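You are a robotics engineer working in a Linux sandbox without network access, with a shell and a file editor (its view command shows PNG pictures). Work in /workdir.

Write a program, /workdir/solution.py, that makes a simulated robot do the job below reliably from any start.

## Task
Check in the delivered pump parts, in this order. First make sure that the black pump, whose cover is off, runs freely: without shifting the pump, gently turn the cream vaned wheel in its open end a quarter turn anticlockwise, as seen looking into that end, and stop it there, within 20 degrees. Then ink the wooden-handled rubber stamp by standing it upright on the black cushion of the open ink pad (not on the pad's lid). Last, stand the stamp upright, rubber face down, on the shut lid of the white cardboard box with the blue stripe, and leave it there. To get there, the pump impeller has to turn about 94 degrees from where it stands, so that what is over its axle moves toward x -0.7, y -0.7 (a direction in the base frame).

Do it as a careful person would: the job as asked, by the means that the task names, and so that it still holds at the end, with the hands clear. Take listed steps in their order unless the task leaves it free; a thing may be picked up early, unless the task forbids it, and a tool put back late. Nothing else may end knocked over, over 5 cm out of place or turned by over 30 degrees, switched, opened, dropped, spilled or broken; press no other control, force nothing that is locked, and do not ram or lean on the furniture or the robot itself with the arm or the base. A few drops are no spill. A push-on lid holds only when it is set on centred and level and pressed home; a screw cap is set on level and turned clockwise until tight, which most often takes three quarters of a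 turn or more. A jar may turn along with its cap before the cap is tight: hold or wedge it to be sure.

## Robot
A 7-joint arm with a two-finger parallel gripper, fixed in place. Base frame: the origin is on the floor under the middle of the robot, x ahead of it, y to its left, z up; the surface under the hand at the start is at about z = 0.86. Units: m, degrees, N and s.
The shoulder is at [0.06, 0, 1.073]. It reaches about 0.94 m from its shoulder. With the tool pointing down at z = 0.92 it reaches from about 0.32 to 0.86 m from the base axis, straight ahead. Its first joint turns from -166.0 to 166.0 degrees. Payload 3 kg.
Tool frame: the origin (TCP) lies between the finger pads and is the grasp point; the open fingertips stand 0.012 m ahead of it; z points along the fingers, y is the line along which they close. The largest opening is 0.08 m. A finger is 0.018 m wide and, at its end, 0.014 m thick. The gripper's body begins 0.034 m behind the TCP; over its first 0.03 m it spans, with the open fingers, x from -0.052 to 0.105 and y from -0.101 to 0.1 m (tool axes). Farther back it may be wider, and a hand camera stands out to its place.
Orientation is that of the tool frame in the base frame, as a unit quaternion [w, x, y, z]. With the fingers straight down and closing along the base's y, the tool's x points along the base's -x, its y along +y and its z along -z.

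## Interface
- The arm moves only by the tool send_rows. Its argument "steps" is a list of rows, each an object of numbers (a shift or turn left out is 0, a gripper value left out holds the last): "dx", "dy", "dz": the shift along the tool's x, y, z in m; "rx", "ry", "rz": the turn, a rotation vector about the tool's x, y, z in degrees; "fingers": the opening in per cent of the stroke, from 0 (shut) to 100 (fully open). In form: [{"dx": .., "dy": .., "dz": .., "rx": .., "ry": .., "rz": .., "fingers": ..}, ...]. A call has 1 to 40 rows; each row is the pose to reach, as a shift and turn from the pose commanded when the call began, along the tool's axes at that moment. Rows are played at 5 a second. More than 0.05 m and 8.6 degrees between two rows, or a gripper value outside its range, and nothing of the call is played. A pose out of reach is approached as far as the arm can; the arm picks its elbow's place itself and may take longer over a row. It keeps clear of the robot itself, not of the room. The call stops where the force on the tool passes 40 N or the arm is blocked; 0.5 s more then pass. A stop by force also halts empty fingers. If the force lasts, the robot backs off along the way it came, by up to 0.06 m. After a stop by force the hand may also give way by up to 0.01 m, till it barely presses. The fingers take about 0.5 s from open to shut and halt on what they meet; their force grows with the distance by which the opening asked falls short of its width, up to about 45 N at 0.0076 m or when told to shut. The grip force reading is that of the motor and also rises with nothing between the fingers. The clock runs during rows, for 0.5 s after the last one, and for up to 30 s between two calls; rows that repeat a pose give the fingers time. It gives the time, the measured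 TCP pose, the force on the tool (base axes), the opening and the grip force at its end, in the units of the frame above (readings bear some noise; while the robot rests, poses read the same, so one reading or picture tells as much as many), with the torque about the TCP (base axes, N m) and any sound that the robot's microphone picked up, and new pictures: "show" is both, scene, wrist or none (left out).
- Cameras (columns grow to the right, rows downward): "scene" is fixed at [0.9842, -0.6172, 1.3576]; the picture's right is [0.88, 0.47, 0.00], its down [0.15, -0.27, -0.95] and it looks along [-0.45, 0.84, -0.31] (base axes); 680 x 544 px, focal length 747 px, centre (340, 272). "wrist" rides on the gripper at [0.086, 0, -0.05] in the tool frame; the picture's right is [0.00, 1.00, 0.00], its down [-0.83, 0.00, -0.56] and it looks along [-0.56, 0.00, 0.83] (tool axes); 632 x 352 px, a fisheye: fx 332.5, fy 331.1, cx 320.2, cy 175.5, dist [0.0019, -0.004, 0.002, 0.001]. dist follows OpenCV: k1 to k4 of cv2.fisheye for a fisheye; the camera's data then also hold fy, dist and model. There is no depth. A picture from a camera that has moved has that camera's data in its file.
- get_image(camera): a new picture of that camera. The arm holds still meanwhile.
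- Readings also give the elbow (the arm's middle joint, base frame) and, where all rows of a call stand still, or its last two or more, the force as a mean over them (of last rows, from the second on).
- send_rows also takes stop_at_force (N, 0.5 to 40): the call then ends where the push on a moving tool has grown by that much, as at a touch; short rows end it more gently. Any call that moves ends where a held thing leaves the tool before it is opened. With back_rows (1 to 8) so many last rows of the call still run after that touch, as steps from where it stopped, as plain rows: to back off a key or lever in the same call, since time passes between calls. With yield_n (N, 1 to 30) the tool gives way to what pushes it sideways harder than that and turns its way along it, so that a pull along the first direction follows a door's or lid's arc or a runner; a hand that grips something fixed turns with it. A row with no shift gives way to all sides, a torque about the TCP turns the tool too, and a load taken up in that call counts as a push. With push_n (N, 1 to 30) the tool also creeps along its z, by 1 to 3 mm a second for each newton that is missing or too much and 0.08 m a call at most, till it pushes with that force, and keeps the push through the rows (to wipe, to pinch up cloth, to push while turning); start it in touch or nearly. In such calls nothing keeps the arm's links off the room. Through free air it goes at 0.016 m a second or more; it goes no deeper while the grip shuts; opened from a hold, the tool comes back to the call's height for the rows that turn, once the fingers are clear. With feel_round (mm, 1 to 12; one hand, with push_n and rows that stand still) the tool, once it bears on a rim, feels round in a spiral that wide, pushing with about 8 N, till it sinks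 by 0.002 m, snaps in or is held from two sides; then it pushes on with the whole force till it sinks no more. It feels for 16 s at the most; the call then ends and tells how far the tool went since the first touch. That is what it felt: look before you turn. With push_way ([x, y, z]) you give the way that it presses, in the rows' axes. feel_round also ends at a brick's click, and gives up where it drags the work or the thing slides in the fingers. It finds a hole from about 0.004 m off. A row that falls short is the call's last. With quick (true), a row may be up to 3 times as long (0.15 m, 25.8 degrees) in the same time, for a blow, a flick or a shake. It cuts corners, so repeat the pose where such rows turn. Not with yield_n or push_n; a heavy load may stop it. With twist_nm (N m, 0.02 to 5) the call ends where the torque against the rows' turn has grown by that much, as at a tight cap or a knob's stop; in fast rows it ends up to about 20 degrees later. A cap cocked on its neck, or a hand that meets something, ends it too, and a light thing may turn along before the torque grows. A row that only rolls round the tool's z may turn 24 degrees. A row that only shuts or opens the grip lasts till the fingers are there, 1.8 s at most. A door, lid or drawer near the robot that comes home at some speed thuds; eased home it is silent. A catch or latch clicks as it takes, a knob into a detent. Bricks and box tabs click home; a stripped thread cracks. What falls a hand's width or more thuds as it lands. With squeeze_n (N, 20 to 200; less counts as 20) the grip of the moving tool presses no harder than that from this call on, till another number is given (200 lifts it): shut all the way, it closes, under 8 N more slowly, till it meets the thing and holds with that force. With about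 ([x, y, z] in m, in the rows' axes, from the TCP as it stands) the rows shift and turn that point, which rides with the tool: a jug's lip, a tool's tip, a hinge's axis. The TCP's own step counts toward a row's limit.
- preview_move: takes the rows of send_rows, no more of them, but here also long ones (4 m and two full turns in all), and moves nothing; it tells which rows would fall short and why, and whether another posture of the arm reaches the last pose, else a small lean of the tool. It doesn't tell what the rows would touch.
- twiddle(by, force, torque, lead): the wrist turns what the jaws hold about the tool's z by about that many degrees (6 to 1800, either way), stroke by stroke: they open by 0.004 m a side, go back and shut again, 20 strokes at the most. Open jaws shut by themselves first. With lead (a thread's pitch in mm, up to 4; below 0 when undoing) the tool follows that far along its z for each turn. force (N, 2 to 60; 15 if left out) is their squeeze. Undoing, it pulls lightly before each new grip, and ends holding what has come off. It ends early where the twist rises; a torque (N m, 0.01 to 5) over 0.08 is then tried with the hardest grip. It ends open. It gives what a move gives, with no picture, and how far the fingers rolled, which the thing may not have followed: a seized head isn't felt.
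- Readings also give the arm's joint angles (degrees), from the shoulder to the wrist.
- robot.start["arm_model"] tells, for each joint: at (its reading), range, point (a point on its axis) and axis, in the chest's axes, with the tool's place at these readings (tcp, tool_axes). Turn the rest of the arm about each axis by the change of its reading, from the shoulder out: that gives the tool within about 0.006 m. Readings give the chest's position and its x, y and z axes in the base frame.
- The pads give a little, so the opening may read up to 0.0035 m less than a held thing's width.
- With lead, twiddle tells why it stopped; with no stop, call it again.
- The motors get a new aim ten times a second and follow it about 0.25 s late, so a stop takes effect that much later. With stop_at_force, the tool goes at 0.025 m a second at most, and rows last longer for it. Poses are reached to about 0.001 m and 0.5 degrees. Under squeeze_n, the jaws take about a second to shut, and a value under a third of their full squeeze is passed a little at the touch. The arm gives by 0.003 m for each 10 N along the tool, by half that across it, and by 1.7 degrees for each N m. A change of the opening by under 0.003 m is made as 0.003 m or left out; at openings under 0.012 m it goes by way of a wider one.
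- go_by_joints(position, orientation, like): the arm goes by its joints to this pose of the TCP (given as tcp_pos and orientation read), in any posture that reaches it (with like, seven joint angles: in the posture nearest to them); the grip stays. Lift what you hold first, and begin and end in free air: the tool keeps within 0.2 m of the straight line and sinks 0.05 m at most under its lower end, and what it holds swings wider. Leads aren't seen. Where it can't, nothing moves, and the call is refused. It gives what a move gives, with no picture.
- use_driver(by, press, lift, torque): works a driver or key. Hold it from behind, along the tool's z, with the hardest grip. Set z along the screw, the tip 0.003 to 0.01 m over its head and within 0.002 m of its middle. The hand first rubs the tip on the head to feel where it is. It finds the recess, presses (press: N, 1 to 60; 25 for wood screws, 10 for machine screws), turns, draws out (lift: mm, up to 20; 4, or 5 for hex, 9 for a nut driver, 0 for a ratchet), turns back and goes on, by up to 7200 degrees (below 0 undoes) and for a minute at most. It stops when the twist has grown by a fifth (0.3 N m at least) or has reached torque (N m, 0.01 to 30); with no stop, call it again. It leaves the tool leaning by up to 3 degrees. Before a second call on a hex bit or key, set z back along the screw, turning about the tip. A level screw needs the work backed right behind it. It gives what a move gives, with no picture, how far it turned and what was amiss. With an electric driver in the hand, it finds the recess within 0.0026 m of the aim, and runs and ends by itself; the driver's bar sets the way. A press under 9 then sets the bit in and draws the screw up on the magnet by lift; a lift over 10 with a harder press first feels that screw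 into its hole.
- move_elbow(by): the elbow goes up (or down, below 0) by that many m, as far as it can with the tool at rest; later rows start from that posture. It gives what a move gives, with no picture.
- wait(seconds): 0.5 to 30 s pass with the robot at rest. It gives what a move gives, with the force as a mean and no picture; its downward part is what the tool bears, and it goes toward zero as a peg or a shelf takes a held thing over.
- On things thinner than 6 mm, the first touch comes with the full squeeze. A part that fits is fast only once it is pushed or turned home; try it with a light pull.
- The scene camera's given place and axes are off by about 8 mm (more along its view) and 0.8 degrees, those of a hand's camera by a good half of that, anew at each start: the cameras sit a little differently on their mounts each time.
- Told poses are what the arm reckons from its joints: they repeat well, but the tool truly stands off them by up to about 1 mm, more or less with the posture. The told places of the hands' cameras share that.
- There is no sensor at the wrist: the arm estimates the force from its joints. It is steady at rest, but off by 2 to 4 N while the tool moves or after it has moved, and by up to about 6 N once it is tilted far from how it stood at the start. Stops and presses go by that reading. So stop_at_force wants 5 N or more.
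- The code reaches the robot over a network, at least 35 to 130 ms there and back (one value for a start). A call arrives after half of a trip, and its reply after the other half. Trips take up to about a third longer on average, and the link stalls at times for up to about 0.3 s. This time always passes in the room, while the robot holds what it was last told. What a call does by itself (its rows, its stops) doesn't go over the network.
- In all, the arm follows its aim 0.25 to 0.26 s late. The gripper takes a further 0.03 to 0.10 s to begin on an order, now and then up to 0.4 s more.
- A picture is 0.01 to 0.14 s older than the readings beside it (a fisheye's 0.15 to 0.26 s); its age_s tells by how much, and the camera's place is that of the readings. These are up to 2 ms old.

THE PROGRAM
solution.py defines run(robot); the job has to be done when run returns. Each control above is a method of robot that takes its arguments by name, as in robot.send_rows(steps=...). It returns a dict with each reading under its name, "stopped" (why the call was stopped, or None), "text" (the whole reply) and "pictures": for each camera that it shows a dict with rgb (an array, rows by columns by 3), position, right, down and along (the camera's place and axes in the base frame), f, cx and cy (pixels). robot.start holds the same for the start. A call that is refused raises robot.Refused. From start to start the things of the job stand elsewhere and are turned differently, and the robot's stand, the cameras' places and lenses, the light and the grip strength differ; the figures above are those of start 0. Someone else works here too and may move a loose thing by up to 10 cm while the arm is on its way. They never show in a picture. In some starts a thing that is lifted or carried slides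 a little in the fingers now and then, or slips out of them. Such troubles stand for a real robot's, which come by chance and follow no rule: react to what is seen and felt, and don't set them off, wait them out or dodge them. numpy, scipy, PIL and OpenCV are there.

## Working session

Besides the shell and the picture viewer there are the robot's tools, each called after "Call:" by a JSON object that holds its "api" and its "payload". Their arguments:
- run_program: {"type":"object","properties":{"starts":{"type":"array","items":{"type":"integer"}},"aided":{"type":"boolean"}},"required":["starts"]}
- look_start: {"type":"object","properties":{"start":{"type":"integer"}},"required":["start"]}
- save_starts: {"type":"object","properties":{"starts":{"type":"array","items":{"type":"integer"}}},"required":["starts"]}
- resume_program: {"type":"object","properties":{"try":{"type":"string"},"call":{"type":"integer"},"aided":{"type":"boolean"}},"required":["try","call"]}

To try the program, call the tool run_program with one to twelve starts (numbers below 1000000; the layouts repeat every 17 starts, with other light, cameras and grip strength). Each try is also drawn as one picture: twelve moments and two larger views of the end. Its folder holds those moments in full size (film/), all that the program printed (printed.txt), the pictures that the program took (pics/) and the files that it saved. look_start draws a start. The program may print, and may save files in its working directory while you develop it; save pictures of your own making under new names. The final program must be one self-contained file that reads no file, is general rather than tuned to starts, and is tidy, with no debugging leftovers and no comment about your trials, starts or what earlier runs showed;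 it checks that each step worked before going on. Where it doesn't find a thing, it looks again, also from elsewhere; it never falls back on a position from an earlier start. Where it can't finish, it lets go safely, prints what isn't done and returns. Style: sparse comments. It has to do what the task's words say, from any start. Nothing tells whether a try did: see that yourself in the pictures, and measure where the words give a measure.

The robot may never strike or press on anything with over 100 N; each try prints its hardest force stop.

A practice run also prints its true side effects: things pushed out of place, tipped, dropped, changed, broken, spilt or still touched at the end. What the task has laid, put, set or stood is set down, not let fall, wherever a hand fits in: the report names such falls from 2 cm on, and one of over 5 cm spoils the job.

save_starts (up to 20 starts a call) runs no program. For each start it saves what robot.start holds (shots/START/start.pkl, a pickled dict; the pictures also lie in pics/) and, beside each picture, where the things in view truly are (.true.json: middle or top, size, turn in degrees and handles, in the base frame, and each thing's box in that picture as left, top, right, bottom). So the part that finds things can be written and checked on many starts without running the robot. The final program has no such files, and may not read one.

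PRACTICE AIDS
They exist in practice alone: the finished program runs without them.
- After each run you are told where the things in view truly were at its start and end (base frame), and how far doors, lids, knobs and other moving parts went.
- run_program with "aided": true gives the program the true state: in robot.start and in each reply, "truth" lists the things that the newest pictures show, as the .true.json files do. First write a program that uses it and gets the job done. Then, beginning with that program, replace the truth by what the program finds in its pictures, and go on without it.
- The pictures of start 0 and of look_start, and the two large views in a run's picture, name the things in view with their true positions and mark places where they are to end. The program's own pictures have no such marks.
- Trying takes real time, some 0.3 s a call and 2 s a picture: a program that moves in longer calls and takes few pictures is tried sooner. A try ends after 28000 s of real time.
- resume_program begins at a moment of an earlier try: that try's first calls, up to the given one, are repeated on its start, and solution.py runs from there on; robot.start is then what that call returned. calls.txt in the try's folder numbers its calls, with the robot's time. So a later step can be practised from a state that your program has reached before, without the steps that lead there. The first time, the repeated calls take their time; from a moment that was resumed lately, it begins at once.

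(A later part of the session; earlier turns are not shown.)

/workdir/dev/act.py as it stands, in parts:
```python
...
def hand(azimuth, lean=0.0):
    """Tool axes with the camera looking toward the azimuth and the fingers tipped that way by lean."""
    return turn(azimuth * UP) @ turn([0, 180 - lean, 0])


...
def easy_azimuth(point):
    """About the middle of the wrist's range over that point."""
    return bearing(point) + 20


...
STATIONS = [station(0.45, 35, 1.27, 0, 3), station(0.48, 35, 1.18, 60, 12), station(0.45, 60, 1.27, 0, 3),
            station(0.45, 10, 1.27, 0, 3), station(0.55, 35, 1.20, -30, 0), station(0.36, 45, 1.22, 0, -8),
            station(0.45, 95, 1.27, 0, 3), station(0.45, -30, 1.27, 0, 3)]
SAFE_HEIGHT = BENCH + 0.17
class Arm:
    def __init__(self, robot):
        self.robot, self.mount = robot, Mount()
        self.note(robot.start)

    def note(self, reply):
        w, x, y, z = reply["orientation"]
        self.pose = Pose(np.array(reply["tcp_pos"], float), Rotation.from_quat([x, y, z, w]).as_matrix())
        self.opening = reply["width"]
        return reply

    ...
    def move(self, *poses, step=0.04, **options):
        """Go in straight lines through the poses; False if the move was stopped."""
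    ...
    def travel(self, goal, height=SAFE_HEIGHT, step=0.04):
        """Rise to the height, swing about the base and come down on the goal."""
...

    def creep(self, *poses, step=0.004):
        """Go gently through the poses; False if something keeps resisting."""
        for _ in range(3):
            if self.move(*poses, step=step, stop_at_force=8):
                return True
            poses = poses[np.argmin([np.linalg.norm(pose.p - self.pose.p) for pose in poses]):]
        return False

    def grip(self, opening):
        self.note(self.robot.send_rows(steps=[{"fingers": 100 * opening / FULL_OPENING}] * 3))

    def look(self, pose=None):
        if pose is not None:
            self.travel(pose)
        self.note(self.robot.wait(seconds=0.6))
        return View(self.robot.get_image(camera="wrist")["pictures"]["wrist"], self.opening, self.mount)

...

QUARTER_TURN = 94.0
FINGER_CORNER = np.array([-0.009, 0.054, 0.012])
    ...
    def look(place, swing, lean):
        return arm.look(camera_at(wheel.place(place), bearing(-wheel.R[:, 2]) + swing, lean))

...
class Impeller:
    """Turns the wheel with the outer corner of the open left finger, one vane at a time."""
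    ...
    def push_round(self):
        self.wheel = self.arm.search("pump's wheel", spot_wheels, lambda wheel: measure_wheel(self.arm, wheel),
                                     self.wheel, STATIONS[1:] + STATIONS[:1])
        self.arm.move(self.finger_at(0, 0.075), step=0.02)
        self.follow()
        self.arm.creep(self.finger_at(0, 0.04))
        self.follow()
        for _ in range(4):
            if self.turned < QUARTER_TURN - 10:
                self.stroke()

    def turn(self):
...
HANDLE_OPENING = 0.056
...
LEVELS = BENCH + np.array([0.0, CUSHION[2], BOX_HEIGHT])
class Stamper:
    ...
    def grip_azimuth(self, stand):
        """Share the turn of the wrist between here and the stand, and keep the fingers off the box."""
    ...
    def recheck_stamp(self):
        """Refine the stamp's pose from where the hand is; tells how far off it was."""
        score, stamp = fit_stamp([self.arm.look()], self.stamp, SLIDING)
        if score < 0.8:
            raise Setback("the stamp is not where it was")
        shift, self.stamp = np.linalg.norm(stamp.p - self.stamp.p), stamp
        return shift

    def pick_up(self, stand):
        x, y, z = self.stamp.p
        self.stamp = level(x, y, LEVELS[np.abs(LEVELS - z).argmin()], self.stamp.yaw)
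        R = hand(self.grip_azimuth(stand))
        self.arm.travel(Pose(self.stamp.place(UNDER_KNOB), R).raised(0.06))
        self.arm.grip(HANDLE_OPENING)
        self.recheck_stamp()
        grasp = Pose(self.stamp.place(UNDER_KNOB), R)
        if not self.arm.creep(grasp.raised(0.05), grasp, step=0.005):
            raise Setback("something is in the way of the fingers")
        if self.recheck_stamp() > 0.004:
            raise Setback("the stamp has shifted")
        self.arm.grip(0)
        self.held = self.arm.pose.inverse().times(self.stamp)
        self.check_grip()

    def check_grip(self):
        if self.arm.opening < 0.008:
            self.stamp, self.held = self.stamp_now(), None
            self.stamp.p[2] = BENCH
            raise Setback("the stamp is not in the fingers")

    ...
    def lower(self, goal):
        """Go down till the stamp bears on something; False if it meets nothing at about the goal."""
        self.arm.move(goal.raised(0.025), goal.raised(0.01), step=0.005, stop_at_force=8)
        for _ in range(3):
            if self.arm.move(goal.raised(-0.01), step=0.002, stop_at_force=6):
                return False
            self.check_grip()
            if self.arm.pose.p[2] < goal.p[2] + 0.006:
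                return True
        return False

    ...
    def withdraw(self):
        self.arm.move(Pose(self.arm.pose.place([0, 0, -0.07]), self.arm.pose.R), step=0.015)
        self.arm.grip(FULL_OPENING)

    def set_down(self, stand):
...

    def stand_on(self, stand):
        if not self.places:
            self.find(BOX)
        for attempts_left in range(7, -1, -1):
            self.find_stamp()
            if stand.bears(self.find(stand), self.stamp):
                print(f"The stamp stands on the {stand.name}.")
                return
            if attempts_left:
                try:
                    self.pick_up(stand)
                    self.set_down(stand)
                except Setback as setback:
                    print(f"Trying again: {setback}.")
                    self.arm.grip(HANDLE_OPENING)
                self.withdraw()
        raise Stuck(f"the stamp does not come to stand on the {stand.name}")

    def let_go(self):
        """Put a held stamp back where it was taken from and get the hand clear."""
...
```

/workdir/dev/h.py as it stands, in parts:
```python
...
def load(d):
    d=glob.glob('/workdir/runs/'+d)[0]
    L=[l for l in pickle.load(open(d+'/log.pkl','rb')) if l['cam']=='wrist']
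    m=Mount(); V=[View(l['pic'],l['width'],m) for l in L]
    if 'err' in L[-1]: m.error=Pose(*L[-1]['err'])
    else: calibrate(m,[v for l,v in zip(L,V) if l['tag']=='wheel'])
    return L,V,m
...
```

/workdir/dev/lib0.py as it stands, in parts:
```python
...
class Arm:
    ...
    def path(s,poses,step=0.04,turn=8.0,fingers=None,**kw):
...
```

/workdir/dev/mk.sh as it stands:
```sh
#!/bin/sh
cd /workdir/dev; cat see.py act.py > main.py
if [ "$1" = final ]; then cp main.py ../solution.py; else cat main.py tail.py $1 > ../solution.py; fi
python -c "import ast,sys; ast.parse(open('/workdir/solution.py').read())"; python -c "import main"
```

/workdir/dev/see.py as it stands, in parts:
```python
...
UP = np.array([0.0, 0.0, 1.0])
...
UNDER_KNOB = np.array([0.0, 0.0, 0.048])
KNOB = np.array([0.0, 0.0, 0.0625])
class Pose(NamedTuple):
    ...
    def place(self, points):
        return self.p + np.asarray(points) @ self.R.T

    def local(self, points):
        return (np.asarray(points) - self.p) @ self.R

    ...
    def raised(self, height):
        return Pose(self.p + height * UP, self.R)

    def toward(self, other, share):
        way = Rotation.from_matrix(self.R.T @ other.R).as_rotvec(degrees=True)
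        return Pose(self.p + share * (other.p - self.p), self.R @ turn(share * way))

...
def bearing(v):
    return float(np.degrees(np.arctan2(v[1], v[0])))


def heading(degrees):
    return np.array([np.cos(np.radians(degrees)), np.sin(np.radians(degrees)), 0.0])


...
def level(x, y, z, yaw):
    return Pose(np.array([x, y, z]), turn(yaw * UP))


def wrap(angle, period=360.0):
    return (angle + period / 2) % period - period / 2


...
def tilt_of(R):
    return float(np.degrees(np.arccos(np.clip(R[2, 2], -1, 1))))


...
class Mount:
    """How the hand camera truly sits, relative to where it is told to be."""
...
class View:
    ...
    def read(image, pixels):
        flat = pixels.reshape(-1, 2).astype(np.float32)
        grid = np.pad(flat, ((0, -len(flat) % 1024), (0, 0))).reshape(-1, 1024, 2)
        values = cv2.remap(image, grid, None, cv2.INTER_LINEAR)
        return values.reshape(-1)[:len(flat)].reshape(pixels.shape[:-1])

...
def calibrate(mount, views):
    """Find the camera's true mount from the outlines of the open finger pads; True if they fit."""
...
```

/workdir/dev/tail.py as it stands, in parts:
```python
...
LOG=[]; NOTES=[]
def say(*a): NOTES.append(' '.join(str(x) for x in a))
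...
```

Call:
{"api": "run_program", "payload": {"starts": [13,15,16,18,20,21,22,31], "aided": true}}

```text
start 13: the program ran to its end; ended at 188 s after 120 calls; force stops 0; side effects: none; picture: runs/012_start13/film.png
truly, at the start (base frame, m): pump impeller middle [0.208, 0.584, 0.918], turned to -3.9 degrees (shut 0.0, open 360.0); rubber stamp middle [0.565, 0.35, 0.899], turned -139.0 degrees; ink pad top [0.582, 0.15, 0.874], turned 49.0 degrees; taper plug box lid middle [0.531, 0.523, 0.914], turned to -0.0 degrees (shut 0.0, open 150.0); ink pad middle [0.555, 0.173, 0.868], turned 49.0 degrees; lock washer box lid middle [0.427, 0.567, 0.903], turned to -0.0 degrees (shut 0.0, open 150.0); taper plug box middle [0.529, 0.521, 0.887], turned -46.0 degrees; lock washer box middle [0.429, 0.569, 0.881], turned -55.0 degrees; small wing nut middle [0.199, 0.541, 0.945], turned 45.0 degrees; cap screw box lid middle [0.479, 0.601, 0.915], turned to -0.0 degrees (shut 0.0, open 150.0); small wing nut middle [0.245, 0.587, 0.954], turned 45.0 degrees; pump head middle [0.699, 0.247, 0.886], turned -45.0 degrees; cap screw box middle [0.477, 0.6, 0.887], turned -48.0 degrees; small wing nut middle [0.206, 0.548, 0.881], turned 45.0 degrees; small wing nut middle [0.251, 0.593, 0.89], turned 45.0 degrees; clamp arm middle [0.669, 0.567, 0.894], turned to -0.0 degrees (shut 0.0, open 90.0)
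truly, at the end (base frame, m): pump impeller middle [0.208, 0.584, 0.918], turned to 95.1 degrees (shut 0.0, open 360.0); rubber stamp middle [0.531, 0.523, 0.954], turned -46.0 degrees; ink pad top [0.582, 0.15, 0.874], turned 49.0 degrees; taper plug box lid middle [0.531, 0.523, 0.914], turned to -0.0 degrees (shut 0.0, open 150.0); cap screw box lid middle [0.479, 0.601, 0.915], turned to -0.0 degrees (shut 0.0, open 150.0); taper plug box middle [0.529, 0.521, 0.887], turned -46.0 degrees; lock washer box lid middle [0.427, 0.567, 0.903], turned to -0.0 degrees (shut 0.0, open 150.0); cap screw box middle [0.477, 0.6, 0.887], turned -48.0 degrees; lock washer box middle [0.429, 0.569, 0.881], turned -55.0 degrees; clamp arm middle [0.669, 0.567, 0.894], turned to -0.0 degrees (shut 0.0, open 90.0); rusty cup brush middle [0.534, 0.674, 0.898], turned -155.0 degrees; stripping disc middle [0.601, 0.641, 0.905], turned -46.0 degrees; clamp lever middle [0.664, 0.565, 0.869], turned to -0.0 degrees (shut 0.0, open 40.0); old file handle middle [0.653, 0.618, 0.878], turned -44.0 degrees; small wing nut middle [0.245, 0.587, 0.954], turned 45.0 degrees; toggle clamp middle [0.71, 0.596, 0.882], turned -55.0 degrees
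truly, parts that move: pump impeller turns from 0 (shut) to 360 (open) degrees: -3.9 at the start, -3.9 to 95.1 on the way, 95.1 at the end; taper plug box lid turns from 0 (shut) to 150 (open) degrees: -0 at the start, -0 to -0 on the way, -0 at the end; lock washer box lid turns from 0 (shut) to 150 (open) degrees: -0 at the start, -0 to -0 on the way, -0 at the end; cap screw box lid turns from 0 (shut) to 150 (open) degrees: -0 at the start, -0 to -0 on the way, -0 at the end; clamp arm turns from 0 (shut) to 90 (open) degrees: -0 at the start, -0 to -0 on the way, -0 at the end; clamp lever turns from 0 (shut) to 40 (open) degrees: -0 at the start, -0 to -0 on the way, -0 at the end; button slides from 0 (shut) to 2 (open) mm: -0 at the start, -0 to -0 on the way, -0 at the end; parts scale tare button slides from 0 (shut) to 2 (open) mm: -0 at the start, -0 to -0 on the way, -0 at the end
The wheel runs freely and has turned by 98 degrees.
The stamp stands on the ink pad.
The stamp stands on the box.

start 15: the program ran to its end; ended at 185 s after 120 calls; force stops 0; side effects: none; picture: runs/012_start15/film.png
truly, at the start (base frame, m): pump impeller middle [0.173, 0.62, 0.918], turned to -3.9 degrees (shut 0.0, open 360.0); rubber stamp middle [0.419, 0.399, 0.899], turned 105.0 degrees; ink pad top [0.358, 0.242, 0.874], turned -126.0 degrees; taper plug box lid middle [0.496, 0.558, 0.914], turned to -0.0 degrees (shut 0.0, open 150.0); small wing nut middle [0.164, 0.577, 0.945], turned 45.0 degrees; small wing nut middle [0.209, 0.622, 0.954], turned 45.0 degrees; water pump middle [0.116, 0.676, 0.912], turned 45.0 degrees; small wing nut middle [0.171, 0.583, 0.881], turned 45.0 degrees; small wing nut middle [0.216, 0.628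, 0.89], turned 45.0 degrees
truly, at the end (base frame, m): pump impeller middle [0.173, 0.62, 0.918], turned to 97.7 degrees (shut 0.0, open 360.0); rubber stamp middle [0.494, 0.557, 0.954], turned 134.0 degrees; ink pad top [0.358, 0.242, 0.874], turned -127.0 degrees; taper plug box lid middle [0.496, 0.558, 0.914], turned to -0.0 degrees (shut 0.0, open 150.0); cap screw box lid middle [0.444, 0.636, 0.915], turned to -0.0 degrees (shut 0.0, open 150.0); taper plug box middle [0.494, 0.556, 0.887], turned -46.0 degrees; lock washer box lid middle [0.392, 0.603, 0.903], turned to -0.0 degrees (shut 0.0, open 150.0); cap screw box middle [0.442, 0.635, 0.887], turned -48.0 degrees; lock washer box middle [0.394, 0.604, 0.881], turned -55.0 degrees; clamp arm middle [0.634, 0.602, 0.894], turned to -0.0 degrees (shut 0.0, open 90.0); rusty cup brush middle [0.499, 0.709, 0.898], turned -155.0 degrees; stripping disc middle [0.566, 0.676, 0.905], turned -46.0 degrees; clamp lever middle [0.629, 0.6, 0.869], turned to -0.0 degrees (shut 0.0, open 40.0); old file handle middle [0.618, 0.653, 0.878], turned -44.0 degrees; toggle clamp middle [0.675, 0.631, 0.882], turned -56.0 degrees; small wing nut middle [0.209, 0.622, 0.954], turned 45.0 degrees
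truly, parts that move: pump impeller turns from 0 (shut) to 360 (open) degrees: -3.9 at the start, -3.9 to 97.7 on the way, 97.7 at the end; taper plug box lid turns from 0 (shut) to 150 (open) degrees: -0 at the start, -0 to -0 on the way, -0 at the end; lock washer box lid turns from 0 (shut) to 150 (open) degrees: -0 at the start, -0 to -0 on the way, -0 at the end; cap screw box lid turns from 0 (shut) to 150 (open) degrees: -0 at the start, -0 to -0 on the way, -0 at the end; clamp arm turns from 0 (shut) to 90 (open) degrees: -0 at the start, -0 to -0 on the way, -0 at the end; clamp lever turns from 0 (shut) to 40 (open) degrees: -0 at the start, -0 to -0 on the way, -0 at the end
The wheel runs freely and has turned by 100 degrees.
The stamp stands on the ink pad.
The stamp stands on the box.

start 16: the program ran to its end; ended at 187 s after 120 calls; force stops 0; side effects: none; picture: runs/012_start16/film.png
truly, at the start (base frame, m): pump impeller middle [0.173, 0.62, 0.918], turned to -3.9 degrees (shut 0.0, open 360.0); rubber stamp middle [0.459, 0.392, 0.899], turned 90.0 degrees; ink pad top [0.453, 0.206, 0.874], turned 60.0 degrees; taper plug box lid middle [0.496, 0.558, 0.914], turned to -0.0 degrees (shut 0.0, open 150.0); ink pad middle [0.422, 0.224, 0.868], turned 60.0 degrees; pump head middle [0.664, 0.282, 0.886], turned -45.0 degrees
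truly, at the end (base frame, m): pump impeller middle [0.173, 0.62, 0.918], turned to 95.0 degrees (shut 0.0, open 360.0); rubber stamp middle [0.495, 0.558, 0.954], turned 133.0 degrees; ink pad top [0.453, 0.206, 0.874], turned 60.0 degrees; taper plug box lid middle [0.496, 0.558, 0.914], turned to -0.0 degrees (shut 0.0, open 150.0); cap screw box lid middle [0.444, 0.636, 0.915], turned to -0.0 degrees (shut 0.0, open 150.0); taper plug box middle [0.494, 0.556, 0.887], turned -46.0 degrees; lock washer box lid middle [0.392, 0.603, 0.903], turned to -0.0 degrees (shut 0.0, open 150.0); cap screw box middle [0.442, 0.635, 0.887], turned -48.0 degrees; lock washer box middle [0.394, 0.604, 0.881], turned -55.0 degrees; clamp arm middle [0.634, 0.602, 0.894], turned to -0.0 degrees (shut 0.0, open 90.0); rusty cup brush middle [0.499, 0.709, 0.898], turned -155.0 degrees; stripping disc middle [0.566, 0.676, 0.905], turned -46.0 degrees; clamp lever middle [0.629, 0.6, 0.869], turned to -0.0 degrees (shut 0.0, open 40.0); old file handle middle [0.618, 0.653, 0.878], turned -44.0 degrees; toggle clamp middle [0.675, 0.631, 0.882], turned -56.0 degrees; small wing nut middle [0.209, 0.622, 0.954], turned 45.0 degrees
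truly, parts that move: pump impeller turns from 0 (shut) to 360 (open) degrees: -3.9 at the start, -3.9 to 95 on the way, 95 at the end; taper plug box lid turns from 0 (shut) to 150 (open) degrees: -0 at the start, -0 to -0 on the way, -0 at the end; lock washer box lid turns from 0 (shut) to 150 (open) degrees: -0 at the start, -0 to -0 on the way, -0 at the end; cap screw box lid turns from 0 (shut) to 150 (open) degrees: -0 at the start, -0 to -0 on the way, -0 at the end; clamp arm turns from 0 (shut) to 90 (open) degrees: -0 at the start, -0 to -0 on the way, -0 at the end; clamp lever turns from 0 (shut) to 40 (open) degrees: -0 at the start, -0 to -0 on the way, -0 at the end; button slides from 0 (shut) to 2 (open) mm: -0 at the start, -0 to -0 on the way, -0 at the end
The wheel runs freely and has turned by 98 degrees.
The stamp stands on the ink pad.
The stamp stands on the box.

start 18: the program ran to its end; ended at 181 s after 120 calls; force stops 0; side effects: none; picture: runs/012_start18/film.png
truly, at the start (base frame, m): pump impeller middle [0.173, 0.62, 0.918], turned to -3.9 degrees (shut 0.0, open 360.0); rubber stamp middle [0.574, 0.33, 0.899], turned -81.0 degrees; ink pad top [0.374, 0.374, 0.874], turned -174.0 degrees; taper plug box lid middle [0.496, 0.558, 0.914], turned to -0.0 degrees (shut 0.0, open 150.0); ink pad middle [0.378, 0.338, 0.868], turned -174.0 degrees; pump head middle [0.664, 0.282, 0.886], turned -45.0 degrees; taper plug box middle [0.494, 0.556, 0.887], turned -46.0 degrees; lock washer box lid middle [0.392, 0.603, 0.903], turned to -0.0 degrees (shut 0.0, open 150.0); lock washer box middle [0.394, 0.604, 0.881], turned -55.0 degrees
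truly, at the end (base frame, m): pump impeller middle [0.173, 0.62, 0.918], turned to 92.8 degrees (shut 0.0, open 360.0); rubber stamp middle [0.494, 0.557, 0.954], turned -46.0 degrees; ink pad top [0.374, 0.374, 0.874], turned -174.0 degrees; taper plug box lid middle [0.496, 0.558, 0.914], turned to -0.0 degrees (shut 0.0, open 150.0); cap screw box lid middle [0.444, 0.636, 0.915], turned to -0.0 degrees (shut 0.0, open 150.0); taper plug box middle [0.494, 0.556, 0.887], turned -46.0 degrees; lock washer box lid middle [0.392, 0.603, 0.903], turned to -0.0 degrees (shut 0.0, open 150.0); cap screw box middle [0.442, 0.635, 0.887], turned -48.0 degrees; lock washer box middle [0.394, 0.604, 0.881], turned -55.0 degrees; clamp arm middle [0.634, 0.602, 0.894], turned to -0.0 degrees (shut 0.0, open 90.0); rusty cup brush middle [0.499, 0.709, 0.898], turned -155.0 degrees; stripping disc middle [0.566, 0.676, 0.905], turned -46.0 degrees; clamp lever middle [0.629, 0.6, 0.869], turned to -0.0 degrees (shut 0.0, open 40.0); old file handle middle [0.618, 0.653, 0.878], turned -44.0 degrees; ink pad middle [0.378, 0.338, 0.868], turned -174.0 degrees; toggle clamp middle [0.675, 0.631, 0.882], turned -56.0 degrees
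truly, parts that move: pump impeller turns from 0 (shut) to 360 (open) degrees: -3.9 at the start, -3.9 to 92.8 on the way, 92.8 at the end; taper plug box lid turns from 0 (shut) to 150 (open) degrees: -0 at the start, -0 to -0 on the way, -0 at the end; lock washer box lid turns from 0 (shut) to 150 (open) degrees: -0 at the start, -0 to -0 on the way, -0 at the end; cap screw box lid turns from 0 (shut) to 150 (open) degrees: -0 at the start, -0 to -0 on the way, -0 at the end; clamp arm turns from 0 (shut) to 90 (open) degrees: -0 at the start, -0 to -0 on the way, -0 at the end; clamp lever turns from 0 (shut) to 40 (open) degrees: -0 at the start, -0 to -0 on the way, -0 at the end; button slides from 0 (shut) to 2 (open) mm: -0 at the start, -0 to -0 on the way, -0 at the end
The wheel runs freely and has turned by 96 degrees.
The stamp stands on the ink pad.
The stamp stands on the box.

start 20: the program ran to its end; ended at 189 s after 120 calls; force stops 0; side effects: none; picture: runs/012_start20/film.png
truly, at the start (base frame, m): pump impeller middle [0.208, 0.584, 0.918], turned to -3.9 degrees (shut 0.0, open 360.0); rubber stamp middle [0.564, 0.313, 0.899], turned 12.0 degrees; ink pad top [0.566, 0.098, 0.874], turned 57.0 degrees; taper plug box lid middle [0.531, 0.523, 0.914], turned to -0.0 degrees (shut 0.0, open 150.0); ink pad middle [0.536, 0.117, 0.868], turned 57.0 degrees; pump head middle [0.699, 0.247, 0.886], turned -45.0 degrees; taper plug box middle [0.529, 0.521, 0.887], turned -46.0 degrees; lock washer box lid middle [0.427, 0.567, 0.903], turned to -0.0 degrees (shut 0.0, open 150.0); small wing nut middle [0.199, 0.541, 0.945], turned 45.0 degrees; small wing nut middle [0.245, 0.587, 0.954], turned 45.0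 degrees; lock washer box middle [0.429, 0.569, 0.881], turned -55.0 degrees; cap screw box lid middle [0.479, 0.601, 0.915], turned to -0.0 degrees (shut 0.0, open 150.0)
truly, at the end (base frame, m): pump impeller middle [0.208, 0.584, 0.918], turned to 96.2 degrees (shut 0.0, open 360.0); rubber stamp middle [0.528, 0.52, 0.954], turned 133.0 degrees; ink pad top [0.566, 0.098, 0.874], turned 57.0 degrees; taper plug box lid middle [0.531, 0.523, 0.914], turned to -0.0 degrees (shut 0.0, open 150.0); cap screw box lid middle [0.479, 0.601, 0.915], turned to -0.0 degrees (shut 0.0, open 150.0); taper plug box middle [0.529, 0.521, 0.887], turned -46.0 degrees; lock washer box lid middle [0.427, 0.567, 0.903], turned to -0.0 degrees (shut 0.0, open 150.0); cap screw box middle [0.477, 0.6, 0.887], turned -48.0 degrees; lock washer box middle [0.429, 0.569, 0.881], turned -55.0 degrees; clamp arm middle [0.669, 0.567, 0.894], turned to -0.0 degrees (shut 0.0, open 90.0); rusty cup brush middle [0.534, 0.674, 0.898], turned -155.0 degrees; stripping disc middle [0.601, 0.641, 0.905], turned -46.0 degrees; clamp lever middle [0.664, 0.565, 0.869], turned to -0.0 degrees (shut 0.0, open 40.0); old file handle middle [0.653, 0.618, 0.878], turned -44.0 degrees; small wing nut middle [0.245, 0.587, 0.954], turned 45.0 degrees; toggle clamp middle [0.71, 0.596, 0.882], turned -55.0 degrees
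truly, parts that move: pump impeller turns from 0 (shut) to 360 (open) degrees: -3.9 at the start, -3.9 to 96.2 on the way, 96.2 at the end; taper plug box lid turns from 0 (shut) to 150 (open) degrees: -0 at the start, -0 to -0 on the way, -0 at the end; lock washer box lid turns from 0 (shut) to 150 (open) degrees: -0 at the start, -0 to -0 on the way, -0 at the end; cap screw box lid turns from 0 (shut) to 150 (open) degrees: -0 at the start, -0 to -0 on the way, -0 at the end; clamp arm turns from 0 (shut) to 90 (open) degrees: -0 at the start, -0 to -0 on the way, -0 at the end; clamp lever turns from 0 (shut) to 40 (open) degrees: -0 at the start, -0 to -0 on the way, -0 at the end; button slides from 0 (shut) to 2 (open) mm: -0 at the start, -0 to -0 on the way, -0 at the end; parts scale tare button slides from 0 (shut) to 2 (open) mm: -0 at the start, -0 to -0 on the way, -0 at the end
The wheel runs freely and has turned by 100 degrees.
The stamp stands on the ink pad.
The stamp stands on the box.

start 21: the program ran to its end; ended at 193 s after 120 calls; force stops 0; side effects: none; picture: runs/012_start21/film.png
truly, at the start (base frame, m): pump impeller middle [0.208, 0.584, 0.918], turned to -3.9 degrees (shut 0.0, open 360.0); rubber stamp middle [0.593, 0.366, 0.899], turned -33.0 degrees; ink pad top [0.392, 0.217, 0.874], turned 39.0 degrees; taper plug box lid middle [0.531, 0.523, 0.914], turned to -0.0 degrees (shut 0.0, open 150.0); small wing nut middle [0.199, 0.541, 0.945], turned 45.0 degrees; small wing nut middle [0.245, 0.587, 0.954], turned 45.0 degrees; small wing nut middle [0.206, 0.548, 0.881], turned 45.0 degrees; small wing nut middle [0.251, 0.593, 0.89], turned 45.0 degrees; water pump middle [0.151, 0.641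, 0.912], turned 45.0 degrees; lock washer box lid middle [0.427, 0.567, 0.903], turned to -0.0 degrees (shut 0.0, open 150.0); lock washer box middle [0.429, 0.569, 0.881], turned -55.0 degrees; cap screw box lid middle [0.479, 0.601, 0.915], turned to -0.0 degrees (shut 0.0, open 150.0); ink pad middle [0.37, 0.245, 0.868], turned 39.0 degrees; cap screw box middle [0.477, 0.6, 0.887], turned -48.0 degrees; taper plug box middle [0.529, 0.521, 0.887], turned -46.0 degrees
truly, at the end (base frame, m): pump impeller middle [0.208, 0.584, 0.918], turned to 91.9 degrees (shut 0.0, open 360.0); rubber stamp middle [0.53, 0.524, 0.954], turned 133.0 degrees; ink pad top [0.392, 0.217, 0.874], turned 39.0 degrees; taper plug box lid middle [0.531, 0.523, 0.914], turned to -0.0 degrees (shut 0.0, open 150.0); cap screw box lid middle [0.479, 0.601, 0.915], turned to -0.0 degrees (shut 0.0, open 150.0); taper plug box middle [0.529, 0.521, 0.887], turned -46.0 degrees; lock washer box lid middle [0.427, 0.567, 0.903], turned to -0.0 degrees (shut 0.0, open 150.0); cap screw box middle [0.477, 0.6, 0.887], turned -48.0 degrees; lock washer box middle [0.429, 0.569, 0.881], turned -55.0 degrees; clamp arm middle [0.669, 0.567, 0.894], turned to -0.0 degrees (shut 0.0, open 90.0); rusty cup brush middle [0.534, 0.674, 0.898], turned -155.0 degrees; stripping disc middle [0.601, 0.641, 0.905], turned -46.0 degrees; clamp lever middle [0.664, 0.565, 0.869], turned to -0.0 degrees (shut 0.0, open 40.0); old file handle middle [0.653, 0.618, 0.878], turned -44.0 degrees; toggle clamp middle [0.71, 0.596, 0.882], turned -55.0 degrees; small wing nut middle [0.245, 0.587, 0.954], turned 45.0 degrees
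truly, parts that move: pump impeller turns from 0 (shut) to 360 (open) degrees: -3.9 at the start, -3.9 to 91.9 on the way, 91.9 at the end; taper plug box lid turns from 0 (shut) to 150 (open) degrees: -0 at the start, -0 to -0 on the way, -0 at the end; lock washer box lid turns from 0 (shut) to 150 (open) degrees: -0 at the start, -0 to -0 on the way, -0 at the end; cap screw box lid turns from 0 (shut) to 150 (open) degrees: -0 at the start, -0 to -0 on the way, -0 at the end; clamp arm turns from 0 (shut) to 90 (open) degrees: -0 at the start, -0 to -0 on the way, -0 at the end; clamp lever turns from 0 (shut) to 40 (open) degrees: -0 at the start, -0 to -0 on the way, -0 at the end
The wheel runs freely and has turned by 95 degrees.
The stamp stands on the ink pad.
The stamp stands on the box.

start 22: the program ran to its end; ended at 184 s after 120 calls; force stops 0; side effects: none; picture: runs/012_start22/film.png
truly, at the start (base frame, m): pump impeller middle [0.279, 0.584, 0.918], turned to -3.9 degrees (shut 0.0, open 360.0); rubber stamp middle [0.499, 0.287, 0.899], turned -151.0 degrees; ink pad top [0.52, 0.152, 0.874], turned -49.0 degrees; taper plug box lid middle [0.601, 0.523, 0.914], turned to -0.0 degrees (shut 0.0, open 150.0); small wing nut middle [0.27, 0.541, 0.945], turned 45.0 degrees; small wing nut middle [0.277, 0.548, 0.881], turned 45.0 degrees; small wing nut middle [0.315, 0.587, 0.954], turned 45.0 degrees; water pump middle [0.222, 0.641, 0.912], turned 45.0 degrees; small wing nut middle [0.322, 0.593, 0.89], turned 45.0 degrees
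truly, at the end (base frame, m): pump impeller middle [0.279, 0.584, 0.918], turned to 94.1 degrees (shut 0.0, open 360.0); rubber stamp middle [0.6, 0.517, 0.954], turned 134.0 degrees; ink pad top [0.52, 0.152, 0.874], turned -49.0 degrees; taper plug box lid middle [0.601, 0.523, 0.914], turned to -0.0 degrees (shut 0.0, open 150.0); cap screw box lid middle [0.549, 0.601, 0.915], turned to -0.0 degrees (shut 0.0, open 150.0); taper plug box middle [0.6, 0.521, 0.887], turned -46.0 degrees; lock washer box lid middle [0.498, 0.567, 0.903], turned to -0.0 degrees (shut 0.0, open 150.0); cap screw box middle [0.548, 0.6, 0.887], turned -48.0 degrees; lock washer box middle [0.5, 0.569, 0.881], turned -55.0 degrees; clamp arm middle [0.739, 0.567, 0.894], turned to -0.0 degrees (shut 0.0, open 90.0); rusty cup brush middle [0.604, 0.674, 0.898], turned -155.0 degrees; stripping disc middle [0.672, 0.641, 0.905], turned -46.0 degrees; clamp lever middle [0.734, 0.565, 0.869], turned to -0.0 degrees (shut 0.0, open 40.0); old file handle middle [0.724, 0.618, 0.878], turned -44.0 degrees; small wing nut middle [0.315, 0.587, 0.954], turned 45.0 degrees; toggle clamp middle [0.781, 0.596, 0.882], turned -55.0 degrees
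truly, parts that move: pump impeller turns from 0 (shut) to 360 (open) degrees: -3.9 at the start, -3.9 to 94.1 on the way, 94.1 at the end; taper plug box lid turns from 0 (shut) to 150 (open) degrees: -0 at the start, -0 to -0 on the way, -0 at the end; lock washer box lid turns from 0 (shut) to 150 (open) degrees: -0 at the start, -0 to -0 on the way, -0 at the end; cap screw box lid turns from 0 (shut) to 150 (open) degrees: -0 at the start, -0 to -0 on the way, -0 at the end; clamp arm turns from 0 (shut) to 90 (open) degrees: -0 at the start, -0 to -0 on the way, -0 at the end; clamp lever turns from 0 (shut) to 40 (open) degrees: -0 at the start, -0 to -0 on the way, -0 at the end; button slides from 0 (shut) to 2 (open) mm: -0 at the start, -0 to -0 on the way, -0 at the end
The wheel runs freely and has turned by 98 degrees.
The stamp stands on the ink pad.
The stamp stands on the box.

start 31: the program ran to its end; ended at 184 s after 120 calls; force stops 0; side effects: none; picture: runs/012_start31/film.png
truly, at the start (base frame, m): pump impeller middle [0.208, 0.584, 0.918], turned to -3.9 degrees (shut 0.0, open 360.0); rubber stamp middle [0.487, 0.415, 0.899], turned 67.0 degrees; ink pad top [0.518, 0.239, 0.874], turned 162.0 degrees; taper plug box lid middle [0.531, 0.522, 0.914], turned to -0.0 degrees (shut 0.0, open 150.0); small wing nut middle [0.2, 0.541, 0.945], turned 45.0 degrees; small wing nut middle [0.245, 0.587, 0.954], turned 45.0 degrees; lock washer box lid middle [0.427, 0.567, 0.903], turned to -0.0 degrees (shut 0.0, open 150.0); small wing nut middle [0.206, 0.548, 0.881], turned 45.0 degrees; ink pad middle [0.507, 0.205, 0.868], turned 162.0 degrees; small wing nut middle [0.251, 0.593, 0.89], turned 45.0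 degrees; lock washer box middle [0.429, 0.569, 0.881], turned -55.0 degrees; cap screw box lid middle [0.479, 0.601, 0.915], turned to -0.0 degrees (shut 0.0, open 150.0); taper plug box middle [0.529, 0.521, 0.887], turned -46.0 degrees; cap screw box middle [0.477, 0.599, 0.887], turned -48.0 degrees; water pump middle [0.151, 0.641, 0.912], turned 45.0 degrees
truly, at the end (base frame, m): pump impeller middle [0.208, 0.584, 0.918], turned to 94.3 degrees (shut 0.0, open 360.0); rubber stamp middle [0.529, 0.521, 0.954], turned -46.0 degrees; ink pad top [0.518, 0.239, 0.874], turned 162.0 degrees; taper plug box lid middle [0.531, 0.522, 0.914], turned to -0.0 degrees (shut 0.0, open 150.0); cap screw box lid middle [0.479, 0.601, 0.915], turned to -0.0 degrees (shut 0.0, open 150.0); taper plug box middle [0.529, 0.521, 0.887], turned -46.0 degrees; lock washer box lid middle [0.427, 0.567, 0.903], turned to -0.0 degrees (shut 0.0, open 150.0); cap screw box middle [0.477, 0.599, 0.887], turned -48.0 degrees; lock washer box middle [0.429, 0.569, 0.881], turned -55.0 degrees; clamp arm middle [0.669, 0.566, 0.894], turned to -0.0 degrees (shut 0.0, open 90.0); rusty cup brush middle [0.534, 0.673, 0.898], turned -155.0 degrees; stripping disc middle [0.602, 0.64, 0.905], turned -46.0 degrees; clamp lever middle [0.664, 0.565, 0.869], turned to -0.0 degrees (shut 0.0, open 40.0); old file handle middle [0.653, 0.618, 0.878], turned -44.0 degrees; small wing nut middle [0.245, 0.587, 0.954], turned 45.0 degrees; toggle clamp middle [0.71, 0.596, 0.882], turned -56.0 degrees
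truly, parts that move: pump impeller turns from 0 (shut) to 360 (open) degrees: -3.9 at the start, -3.9 to 94.3 on the way, 94.3 at the end; taper plug box lid turns from 0 (shut) to 150 (open) degrees: -0 at the start, -0 to -0 on the way, -0 at the end; lock washer box lid turns from 0 (shut) to 150 (open) degrees: -0 at the start, -0 to -0 on the way, -0 at the end; cap screw box lid turns from 0 (shut) to 150 (open) degrees: -0 at the start, -0 to -0 on the way, -0 at the end; clamp arm turns from 0 (shut) to 90 (open) degrees: -0 at the start, -0 to -0 on the way, -0 at the end; clamp lever turns from 0 (shut) to 40 (open) degrees: -0 at the start, -0 to -0 on the way, -0 at the end; button slides from 0 (shut) to 2 (open) mm: -0 at the start, -0 to -0 on the way, -0 at the end
The wheel runs freely and has turned by 97 degrees.
The stamp stands on the ink pad.
The stamp stands on the box.
```

```bash
cd /workdir/runs && for d in 012_start15 012_start20 012_start21 011_start9; do echo $d; grep -B2 "turned" $d/notes.txt | grep -v fit_wheel | cut -c1-75 | paste - - ; done; for d in 012_*; do echo $d $(grep -E "see_held|STOP" $d/notes.txt | sed -E 's/.* w ([0-9.]+) q.*/\1/; s/.*\] ([0-9.]+)$/s\1/') $(grep -E "^ +fit " $d/notes.txt | awk '{print $2}' | sort | head -1) $(grep fit_pad $d/notes.txt | wc -l); done
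```

```text
012_start15
look 5 follow t 23.5 [ 218.9  650.9 1002.5] w 0.0799 q [ 75  23   0  98   7	   turned 0.0 57.5 [-3.9]
look 6 follow t 27.1 [218.7 650.  968. ] w 0.0799 q [ 75  25   0 100   7  5	   turned -2.0 55.5 [-3.9]
look 7 follow t 32.9 [205.3 637.9 939.6] w 0.0799 q [ 75  25   1 105   7  4	   turned 37.0 34.5 [35.4]
look 8 follow t 36.1 [205.3 637.1 962.8] w 0.0799 q [ 75  23   1 104   6  5	   turned 38.0 35.5 [35.4]
look 9 follow t 42.6 [210.9 642.8 947.7] w 0.0799 q [ 74  25   2 103   6  4	   turned 68.5 6.0 [65.0]
look 10 follow t 46.2 [205.8 637.4 939. ] w 0.0799 q [ 77  25   0 105   7  	   turned 101.0 38.5 [97.7]
look 11 follow t 49.5 [205.1 637.1 963.5] w 0.0799 q [ 77  23   0 104   6  	   turned 100.0 37.5 [97.7]
012_start20
look 5 follow t 22.6 [ 253.8  614.4 1004.1] w 0.08 q [ 80  19 -10 104  11  	   turned 0.0 56.5 [-3.9]
look 6 follow t 26.2 [253.4 614.2 968.3] w 0.08 q [ 80  21  -9 106  11  51 	   turned 0.0 56.5 [-3.9]
look 7 follow t 31.9 [240.6 600.6 940.1] w 0.08 q [ 80  21  -8 111  12  46 	   turned 38.5 35.0 [34.9]
look 8 follow t 35.1 [240.4 600.7 964.7] w 0.08 q [ 80  19  -8 110  10  49 	   turned 39.5 36.0 [34.9]
look 9 follow t 41.6 [245.8 606.4 948.5] w 0.08 q [ 78  21  -7 109  11  48 	   turned 66.5 3.0 [64.4]
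look 10 follow t 45.2 [241.3 600.8 940.1] w 0.08 q [ 81  21  -9 111  12  45	   turned 99.5 36.0 [96.2]
look 11 follow t 48.5 [240.4 601.1 965.1] w 0.08 q [ 81  19  -9 110  11  49	   turned 100.5 37.0 [96.2]
012_start21
look 5 follow t 23.4 [ 253.9  615.  1003.6] w 0.0802 q [112  26 -46 103  28	   turned 0.0 57.5 [-3.9]
look 6 follow t 27.2 [254.2 615.3 970. ] w 0.0802 q [110  28 -44 104  30  5	   turned -1.0 56.5 [-3.9]
look 7 follow t 33.2 [240.2 602.  941.1] w 0.0802 q [112  28 -44 110  32  5	   turned 35.0 32.5 [32.0]
look 8 follow t 36.6 [241.1 601.4 964.8] w 0.0802 q [113  26 -45 109  29  5	   turned 35.0 32.5 [32.0]
look 9 follow t 43.4 [246.8 607.6 949. ] w 0.0802 q [111  29 -44 108  32  5	   turned 64.0 1.5 [61.3]
look 10 follow t 47.1 [241.  602.2 940.7] w 0.0802 q [112  28 -43 110  32  	   turned 93.5 31.0 [91.9]
look 11 follow t 50.5 [240.9 601.7 965.8] w 0.0802 q [114  26 -46 109  30  	   turned 95.0 32.5 [91.9]
011_start9
look 5 follow t 23.9 [254.  613.8 969.4] w 0.08 q [101  25 -33 105  23  53 	   turned 0.0 56.0 [-3.9]
look 6 follow t 29.8 [240.5 601.1 941.1] w 0.08 q [101  24 -31 110  24  48 	   turned 38.0 34.0 [34.2]
look 7 follow t 33.2 [241.  600.8 965.2] w 0.08 q [101  22 -32 110  22  51 	   turned 38.5 34.5 [34.2]
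look 8 follow t 39.7 [246.7 606.7 948.5] w 0.08 q [101  25 -32 108  24  50 	   turned 68.0 4.0 [64.1]
look 9 follow t 43.4 [241.2 600.9 941.6] w 0.08 q [101  24 -31 111  24  48 	   turned 96.5 32.5 [92.6]
look 10 follow t 46.6 [241.3 600.8 965.5] w 0.08 q [102  22 -32 110  22  50	   turned 96.5 32.5 [92.6]
012_start13 0.0262 s0.0262 0.0262 s0.0262 0.95 3
012_start15 0.0264 s0.0264 0.0266 s0.0264 0.92 5
012_start16 0.0264 s0.0262 0.0259 s0.0257 0.93 4
012_start18 0.0261 s0.0261 0.0264 s0.0261 0.92 3
012_start20 0.0262 s0.026 0.026 s0.0259 0.91 3
012_start21 0.0262 s0.0262 0.0266 s0.0262 0.94 6
012_start22 0.026 s0.0258 0.0256 s0.0254 0.92 3
012_start31 0.0257 s0.0255 0.0255 s0.0255 0.92 3
```

```bash
cd /workdir/dev && cat > t5.py <<'E'
import pickle,os,numpy as np,json,glob
for d in sorted(os.listdir('../runs')):
    f='../runs/'+d+'/log.pkl'
    if not os.path.exists(f): continue
    k=d.split('start')[1]
    s=[t for g in glob.glob(f'../shots/{k}/pics/*.true.json') for t in (lambda j: j if isinstance(j,list) else j.get('things',[]))(json.load(open(g))) if t['name']=='rubber stamp']
    L=pickle.load(open(f,'rb'))
    seq=[]
    for l in L:
        for t in l.get('truth') or []:
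            if t['name']=='rubber stamp' and (not seq or seq[-1]!=t['centre']): seq.append(t['centre'])
    print(d,s[0]['centre'] if s else None,seq[:2])
E
python t5.py; ls ../runs/012_start20; cat ../runs/012_start20/printed.txt
```

```text
002_start1 [0.574, 0.33, 0.899] [[0.574, 0.33, 0.899]]
003_start14 [0.487, 0.415, 0.899] [[0.487, 0.415, 0.899], [0.487, 0.414, 0.899]]
004_start0 [0.686, 0.357, 0.899] [[0.686, 0.357, 0.899], [0.686, 0.357, 0.939]]
004_start2 [0.66, 0.272, 0.899] [[0.66, 0.272, 0.899], [0.66, 0.272, 0.938]]
004_start3 [0.564, 0.313, 0.899] [[0.564, 0.313, 0.899], [0.565, 0.312, 0.939]]
004_start4 [0.593, 0.366, 0.899] [[0.593, 0.366, 0.899], [0.593, 0.366, 0.939]]
004_start5 [0.499, 0.287, 0.899] [[0.499, 0.287, 0.899], [0.499, 0.287, 0.939]]
004_start6 [0.566, 0.349, 0.899] [[0.566, 0.349, 0.899], [0.566, 0.348, 0.939]]
007_start6 [0.566, 0.349, 0.899] [[0.566, 0.349, 0.899], [0.473, 0.273, 0.941]]
008_start0 [0.686, 0.357, 0.899] [[0.686, 0.357, 0.899]]
008_start2 [0.66, 0.272, 0.899] [[0.66, 0.272, 0.899]]
008_start6 [0.566, 0.349, 0.899] [[0.566, 0.349, 0.899]]
009_start6 [0.566, 0.349, 0.899] [[0.566, 0.349, 0.899], [0.474, 0.274, 0.938]]
010_start0 [0.686, 0.357, 0.899] [[0.686, 0.357, 0.899], [0.624, 0.185, 0.937]]
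010_start6 [0.566, 0.349, 0.899] [[0.566, 0.349, 0.899], [0.474, 0.274, 0.938]]
011_start10 [0.51, 0.276, 0.899] [[0.51, 0.276, 0.899], [0.443, 0.129, 0.938]]
011_start11 [0.576, 0.323, 0.899] [[0.576, 0.323, 0.899], [0.346, 0.293, 0.939]]
011_start12 [0.619, 0.338, 0.899] [[0.619, 0.338, 0.899], [0.563, 0.181, 0.938]]
011_start7 [0.52, 0.333, 0.899] [[0.52, 0.333, 0.899], [0.368, 0.286, 0.939]]
011_start8 [0.524, 0.4, 0.899] [[0.524, 0.4, 0.899], [0.446, 0.195, 0.943]]
011_start9 [0.478, 0.406, 0.899] [[0.478, 0.406, 0.899], [0.519, 0.173, 0.938]]
012_start13 [0.565, 0.35, 0.899] [[0.565, 0.35, 0.899], [0.583, 0.149, 0.938]]
012_start15 [0.419, 0.399, 0.899] [[0.419, 0.399, 0.899], [0.357, 0.241, 0.938]]
012_start16 [0.459, 0.392, 0.899] [[0.459, 0.392, 0.899], [0.452, 0.206, 0.938]]
012_start18 [0.574, 0.33, 0.899] [[0.574, 0.33, 0.899], [0.372, 0.376, 0.938]]
012_start20 [0.564, 0.313, 0.899] [[0.564, 0.313, 0.899], [0.564, 0.097, 0.937]]
012_start21 [0.593, 0.366, 0.899] [[0.593, 0.366, 0.899], [0.394, 0.219, 0.938]]
012_start22 [0.499, 0.287, 0.899] [[0.499, 0.287, 0.899], [0.52, 0.149, 0.938]]
012_start31 [0.487, 0.415, 0.899] [[0.487, 0.415, 0.899], [0.518, 0.238, 0.939]]
calls.txt
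film
film.png
log.pkl
notes.txt
pics
printed.txt
solution.py
The wheel runs freely and has turned by 100 degrees.
The stamp stands on the ink pad.
The stamp stands on the box.
```

View /workdir/runs/012_start20/film.png

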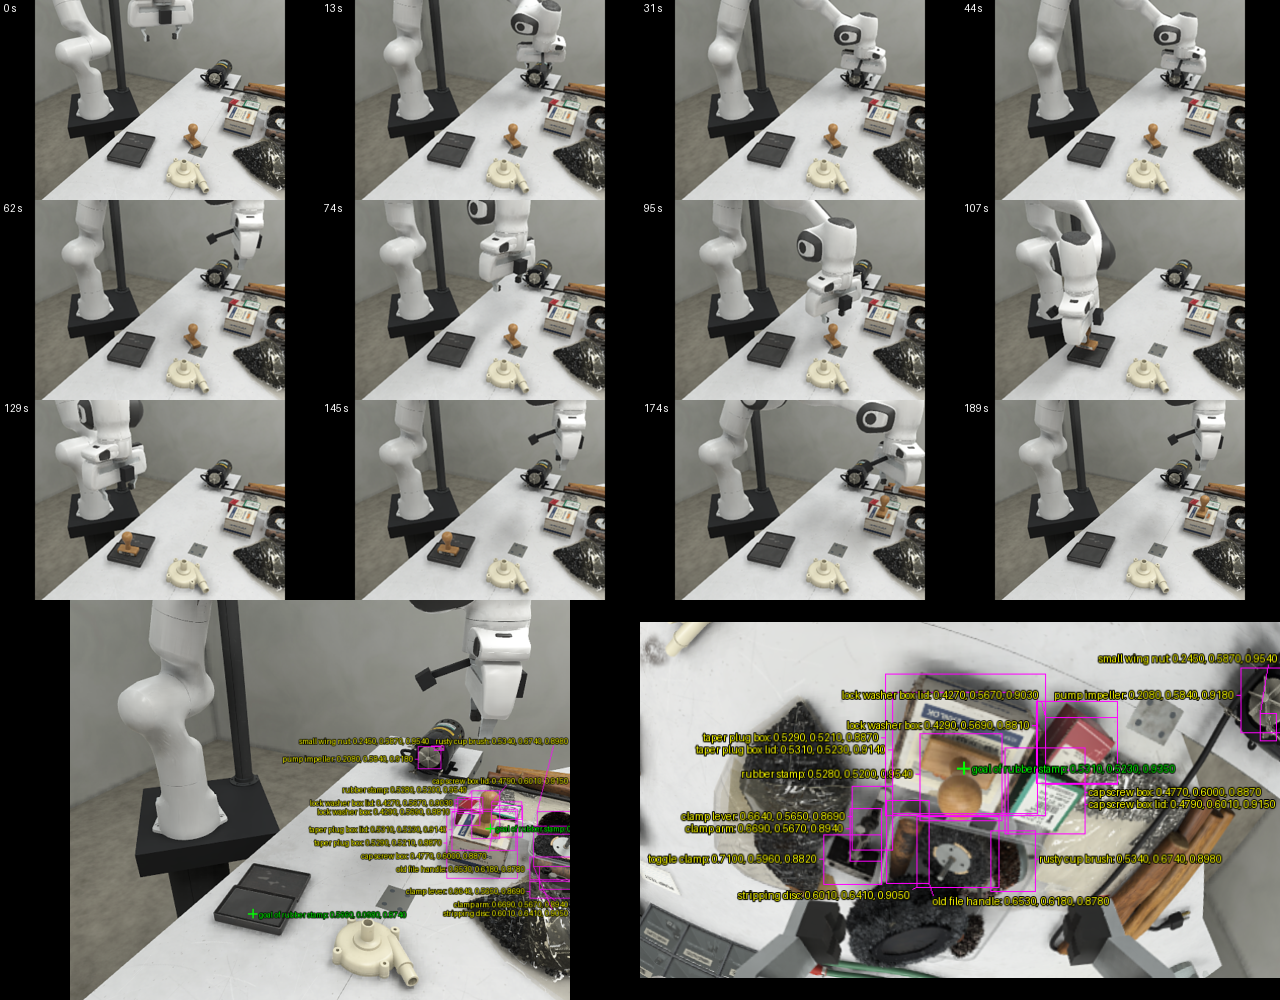

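```bash
cd /workdir/dev && python - <<'E'
s=open('act.py').read()
s=s.replace("QUARTER_TURN = 94.0","QUARTER_TURN = 92.0").replace("QUARTER_TURN - 10","QUARTER_TURN - 8")
s=s.replace('''        self.robot, self.mount = robot, Mount()
''','''        self.robot, self.mount = robot, Mount()
        self.posture = robot.start["joint angles"]
''')
s=s.replace('''    def creep(self,''','''    def swing_to(self, goal, **options):
        """Go by the joints to a pose well above the goal, which allows for large turns of the hand."""
        height = SAFE_HEIGHT + 0.08
        self.move(self.pose.raised(max(height - self.pose.p[2], 0)), step=0.02)
        x, y, z, w = Rotation.from_matrix(goal.R).as_quat().tolist()
        position = [*goal.p[:2].tolist(), max(height, float(goal.p[2]))]
        self.note(self.robot.go_by_joints(position=position, orientation=[w, x, y, z], **options))

    def creep(self,''')
s=s.replace('''        x, y, z = self.stamp.p
        self.stamp = level(x, y, LEVELS[np.abs(LEVELS - z).argmin()], self.stamp.yaw)
        R = hand(self.grip_azimuth(stand))
        self.arm.travel(Pose(self.stamp.place(UNDER_KNOB), R).raised(0.06))
        self.arm.grip(HANDLE_OPENING)
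        self.recheck_stamp()
        grasp = Pose(self.stamp.place(UNDER_KNOB), R)
        if not''','''        x, y, z = self.stamp.p
        if tilt_of(self.stamp.R) < 6:
            self.stamp = level(x, y, LEVELS[np.abs(LEVELS - z).argmin()], self.stamp.yaw)
        self.take(UNDER_KNOB, hand(self.grip_azimuth(stand)))

    def take(self, point, R):
        self.arm.travel(Pose(self.stamp.place(point), R).raised(0.06))
        self.arm.grip(HANDLE_OPENING)
        self.recheck_stamp()
        grasp = Pose(self.stamp.place(point), R)
        if not''')
s=s.replace('''        self.arm.move(goal.raised(0.025), goal.raised(0.01), step=0.005, stop_at_force=8)
        for _ in range(3):
''','''        self.arm.move(goal.raised(0.025), goal.raised(0.01), step=0.005, stop_at_force=8)
        self.check_grip()
        for _ in range(3):
''')
s=s.replace('''    def stand_on(self, stand):''','''    def stand_up(self, stand):
        """Take the fallen stamp by its knob and set it on the stand with the hand almost level."""
        knob, top = self.stamp.place(KNOB), self.places[stand.name].place(stand.top)
        middle = easy_azimuth(knob) + 30
        azimuth = middle + np.clip(wrap(bearing(-self.stamp.R[:, 2]) - middle), -150, 150)
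        # Near the base there is room for a level hand only if it points across.
        across = np.interp(np.linalg.norm(top[:2]), (0.40, 0.68), (80, 0))
        goal = Pose(top + (KNOB[2] + 0.002) * UP,
                    hand(bearing(top) + across + 180, max(10 - tilt_of(self.stamp.R), -80)))
        self.arm.travel(Pose(knob, hand(middle)).raised(0.15))
        self.take(self.stamp.local(knob + 0.003 * UP), hand(azimuth, 10))
        self.arm.swing_to(goal)
        self.arm.move(goal.raised(0.04), step=0.02)
        self.check_grip()
        self.lower(goal)
        self.release()

    def stand_on(self, stand):''')
s=s.replace('''                try:
                    self.pick_up(stand)
                    self.set_down(stand)
''','''                fallen = tilt_of(self.stamp.R) > 35
                try:
                    if fallen:
                        self.stand_up(stand)
                    else:
                        self.pick_up(stand)
                        self.set_down(stand)
''')
s=s.replace('''                self.withdraw()
        raise''','''                self.withdraw()
                if fallen:
                    self.arm.swing_to(STATIONS[0], like=self.arm.posture)
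        raise''')
open('act.py','w').write(s)
E
cat > drop.py <<'E'

# ---- dev: skip the wheel, drop the stamp on the way
def _turn(self):
    calibrate(self.arm.mount,[self.arm.look(STATIONS[1])])
Impeller.turn=_turn
_co=Stamper.carry_over; DROPS=[]
def carry_over(self,goal):
    rng=np.random.default_rng(int(1e4*self.places['box'].p[0]+1e4*self.stamp.p[1]))
    to='box' if goal.p[2]>0.95 else 'pad'
    if to in DROPS: return _co(self,goal)
    DROPS.append(to)
    mid=self.arm.pose.toward(goal,rng.uniform(0.15,0.7)); mid.p[2]=0.935+0.048
    a=rng.uniform(0,360); mid=Pose(mid.p,turn(22*heading(a))@mid.R)
    self.arm.move(self.arm.pose.raised(0.07),mid,step=0.02)
    self.arm.grip(0.06); self.arm.move(self.arm.pose.raised(0.05)); self.arm.grip(0); say('DROPPED',mid.p)
Stamper.carry_over=carry_over
_sw=Arm.swing_to
def swing_to(self,goal,**k):
    _sw(self,goal,**k); say('swing',self.pose.p*1e3,np.round(self.rep['joint angles']),self.rep['time_s'],self.opening)
Arm.swing_to=swing_to
_rel=Stamper.release
def release(self):
    self.arm.look(); say('release',self.arm.pose.p*1e3,np.round(self.arm.rep['joint angles']),[(t['centre'],t['tilt']) for t in LOG[-1]['truth'] if t['name']=='rubber stamp']); _rel(self)
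Stamper.release=release
E
./mk.sh drop.py
```

```text
(no output)
```

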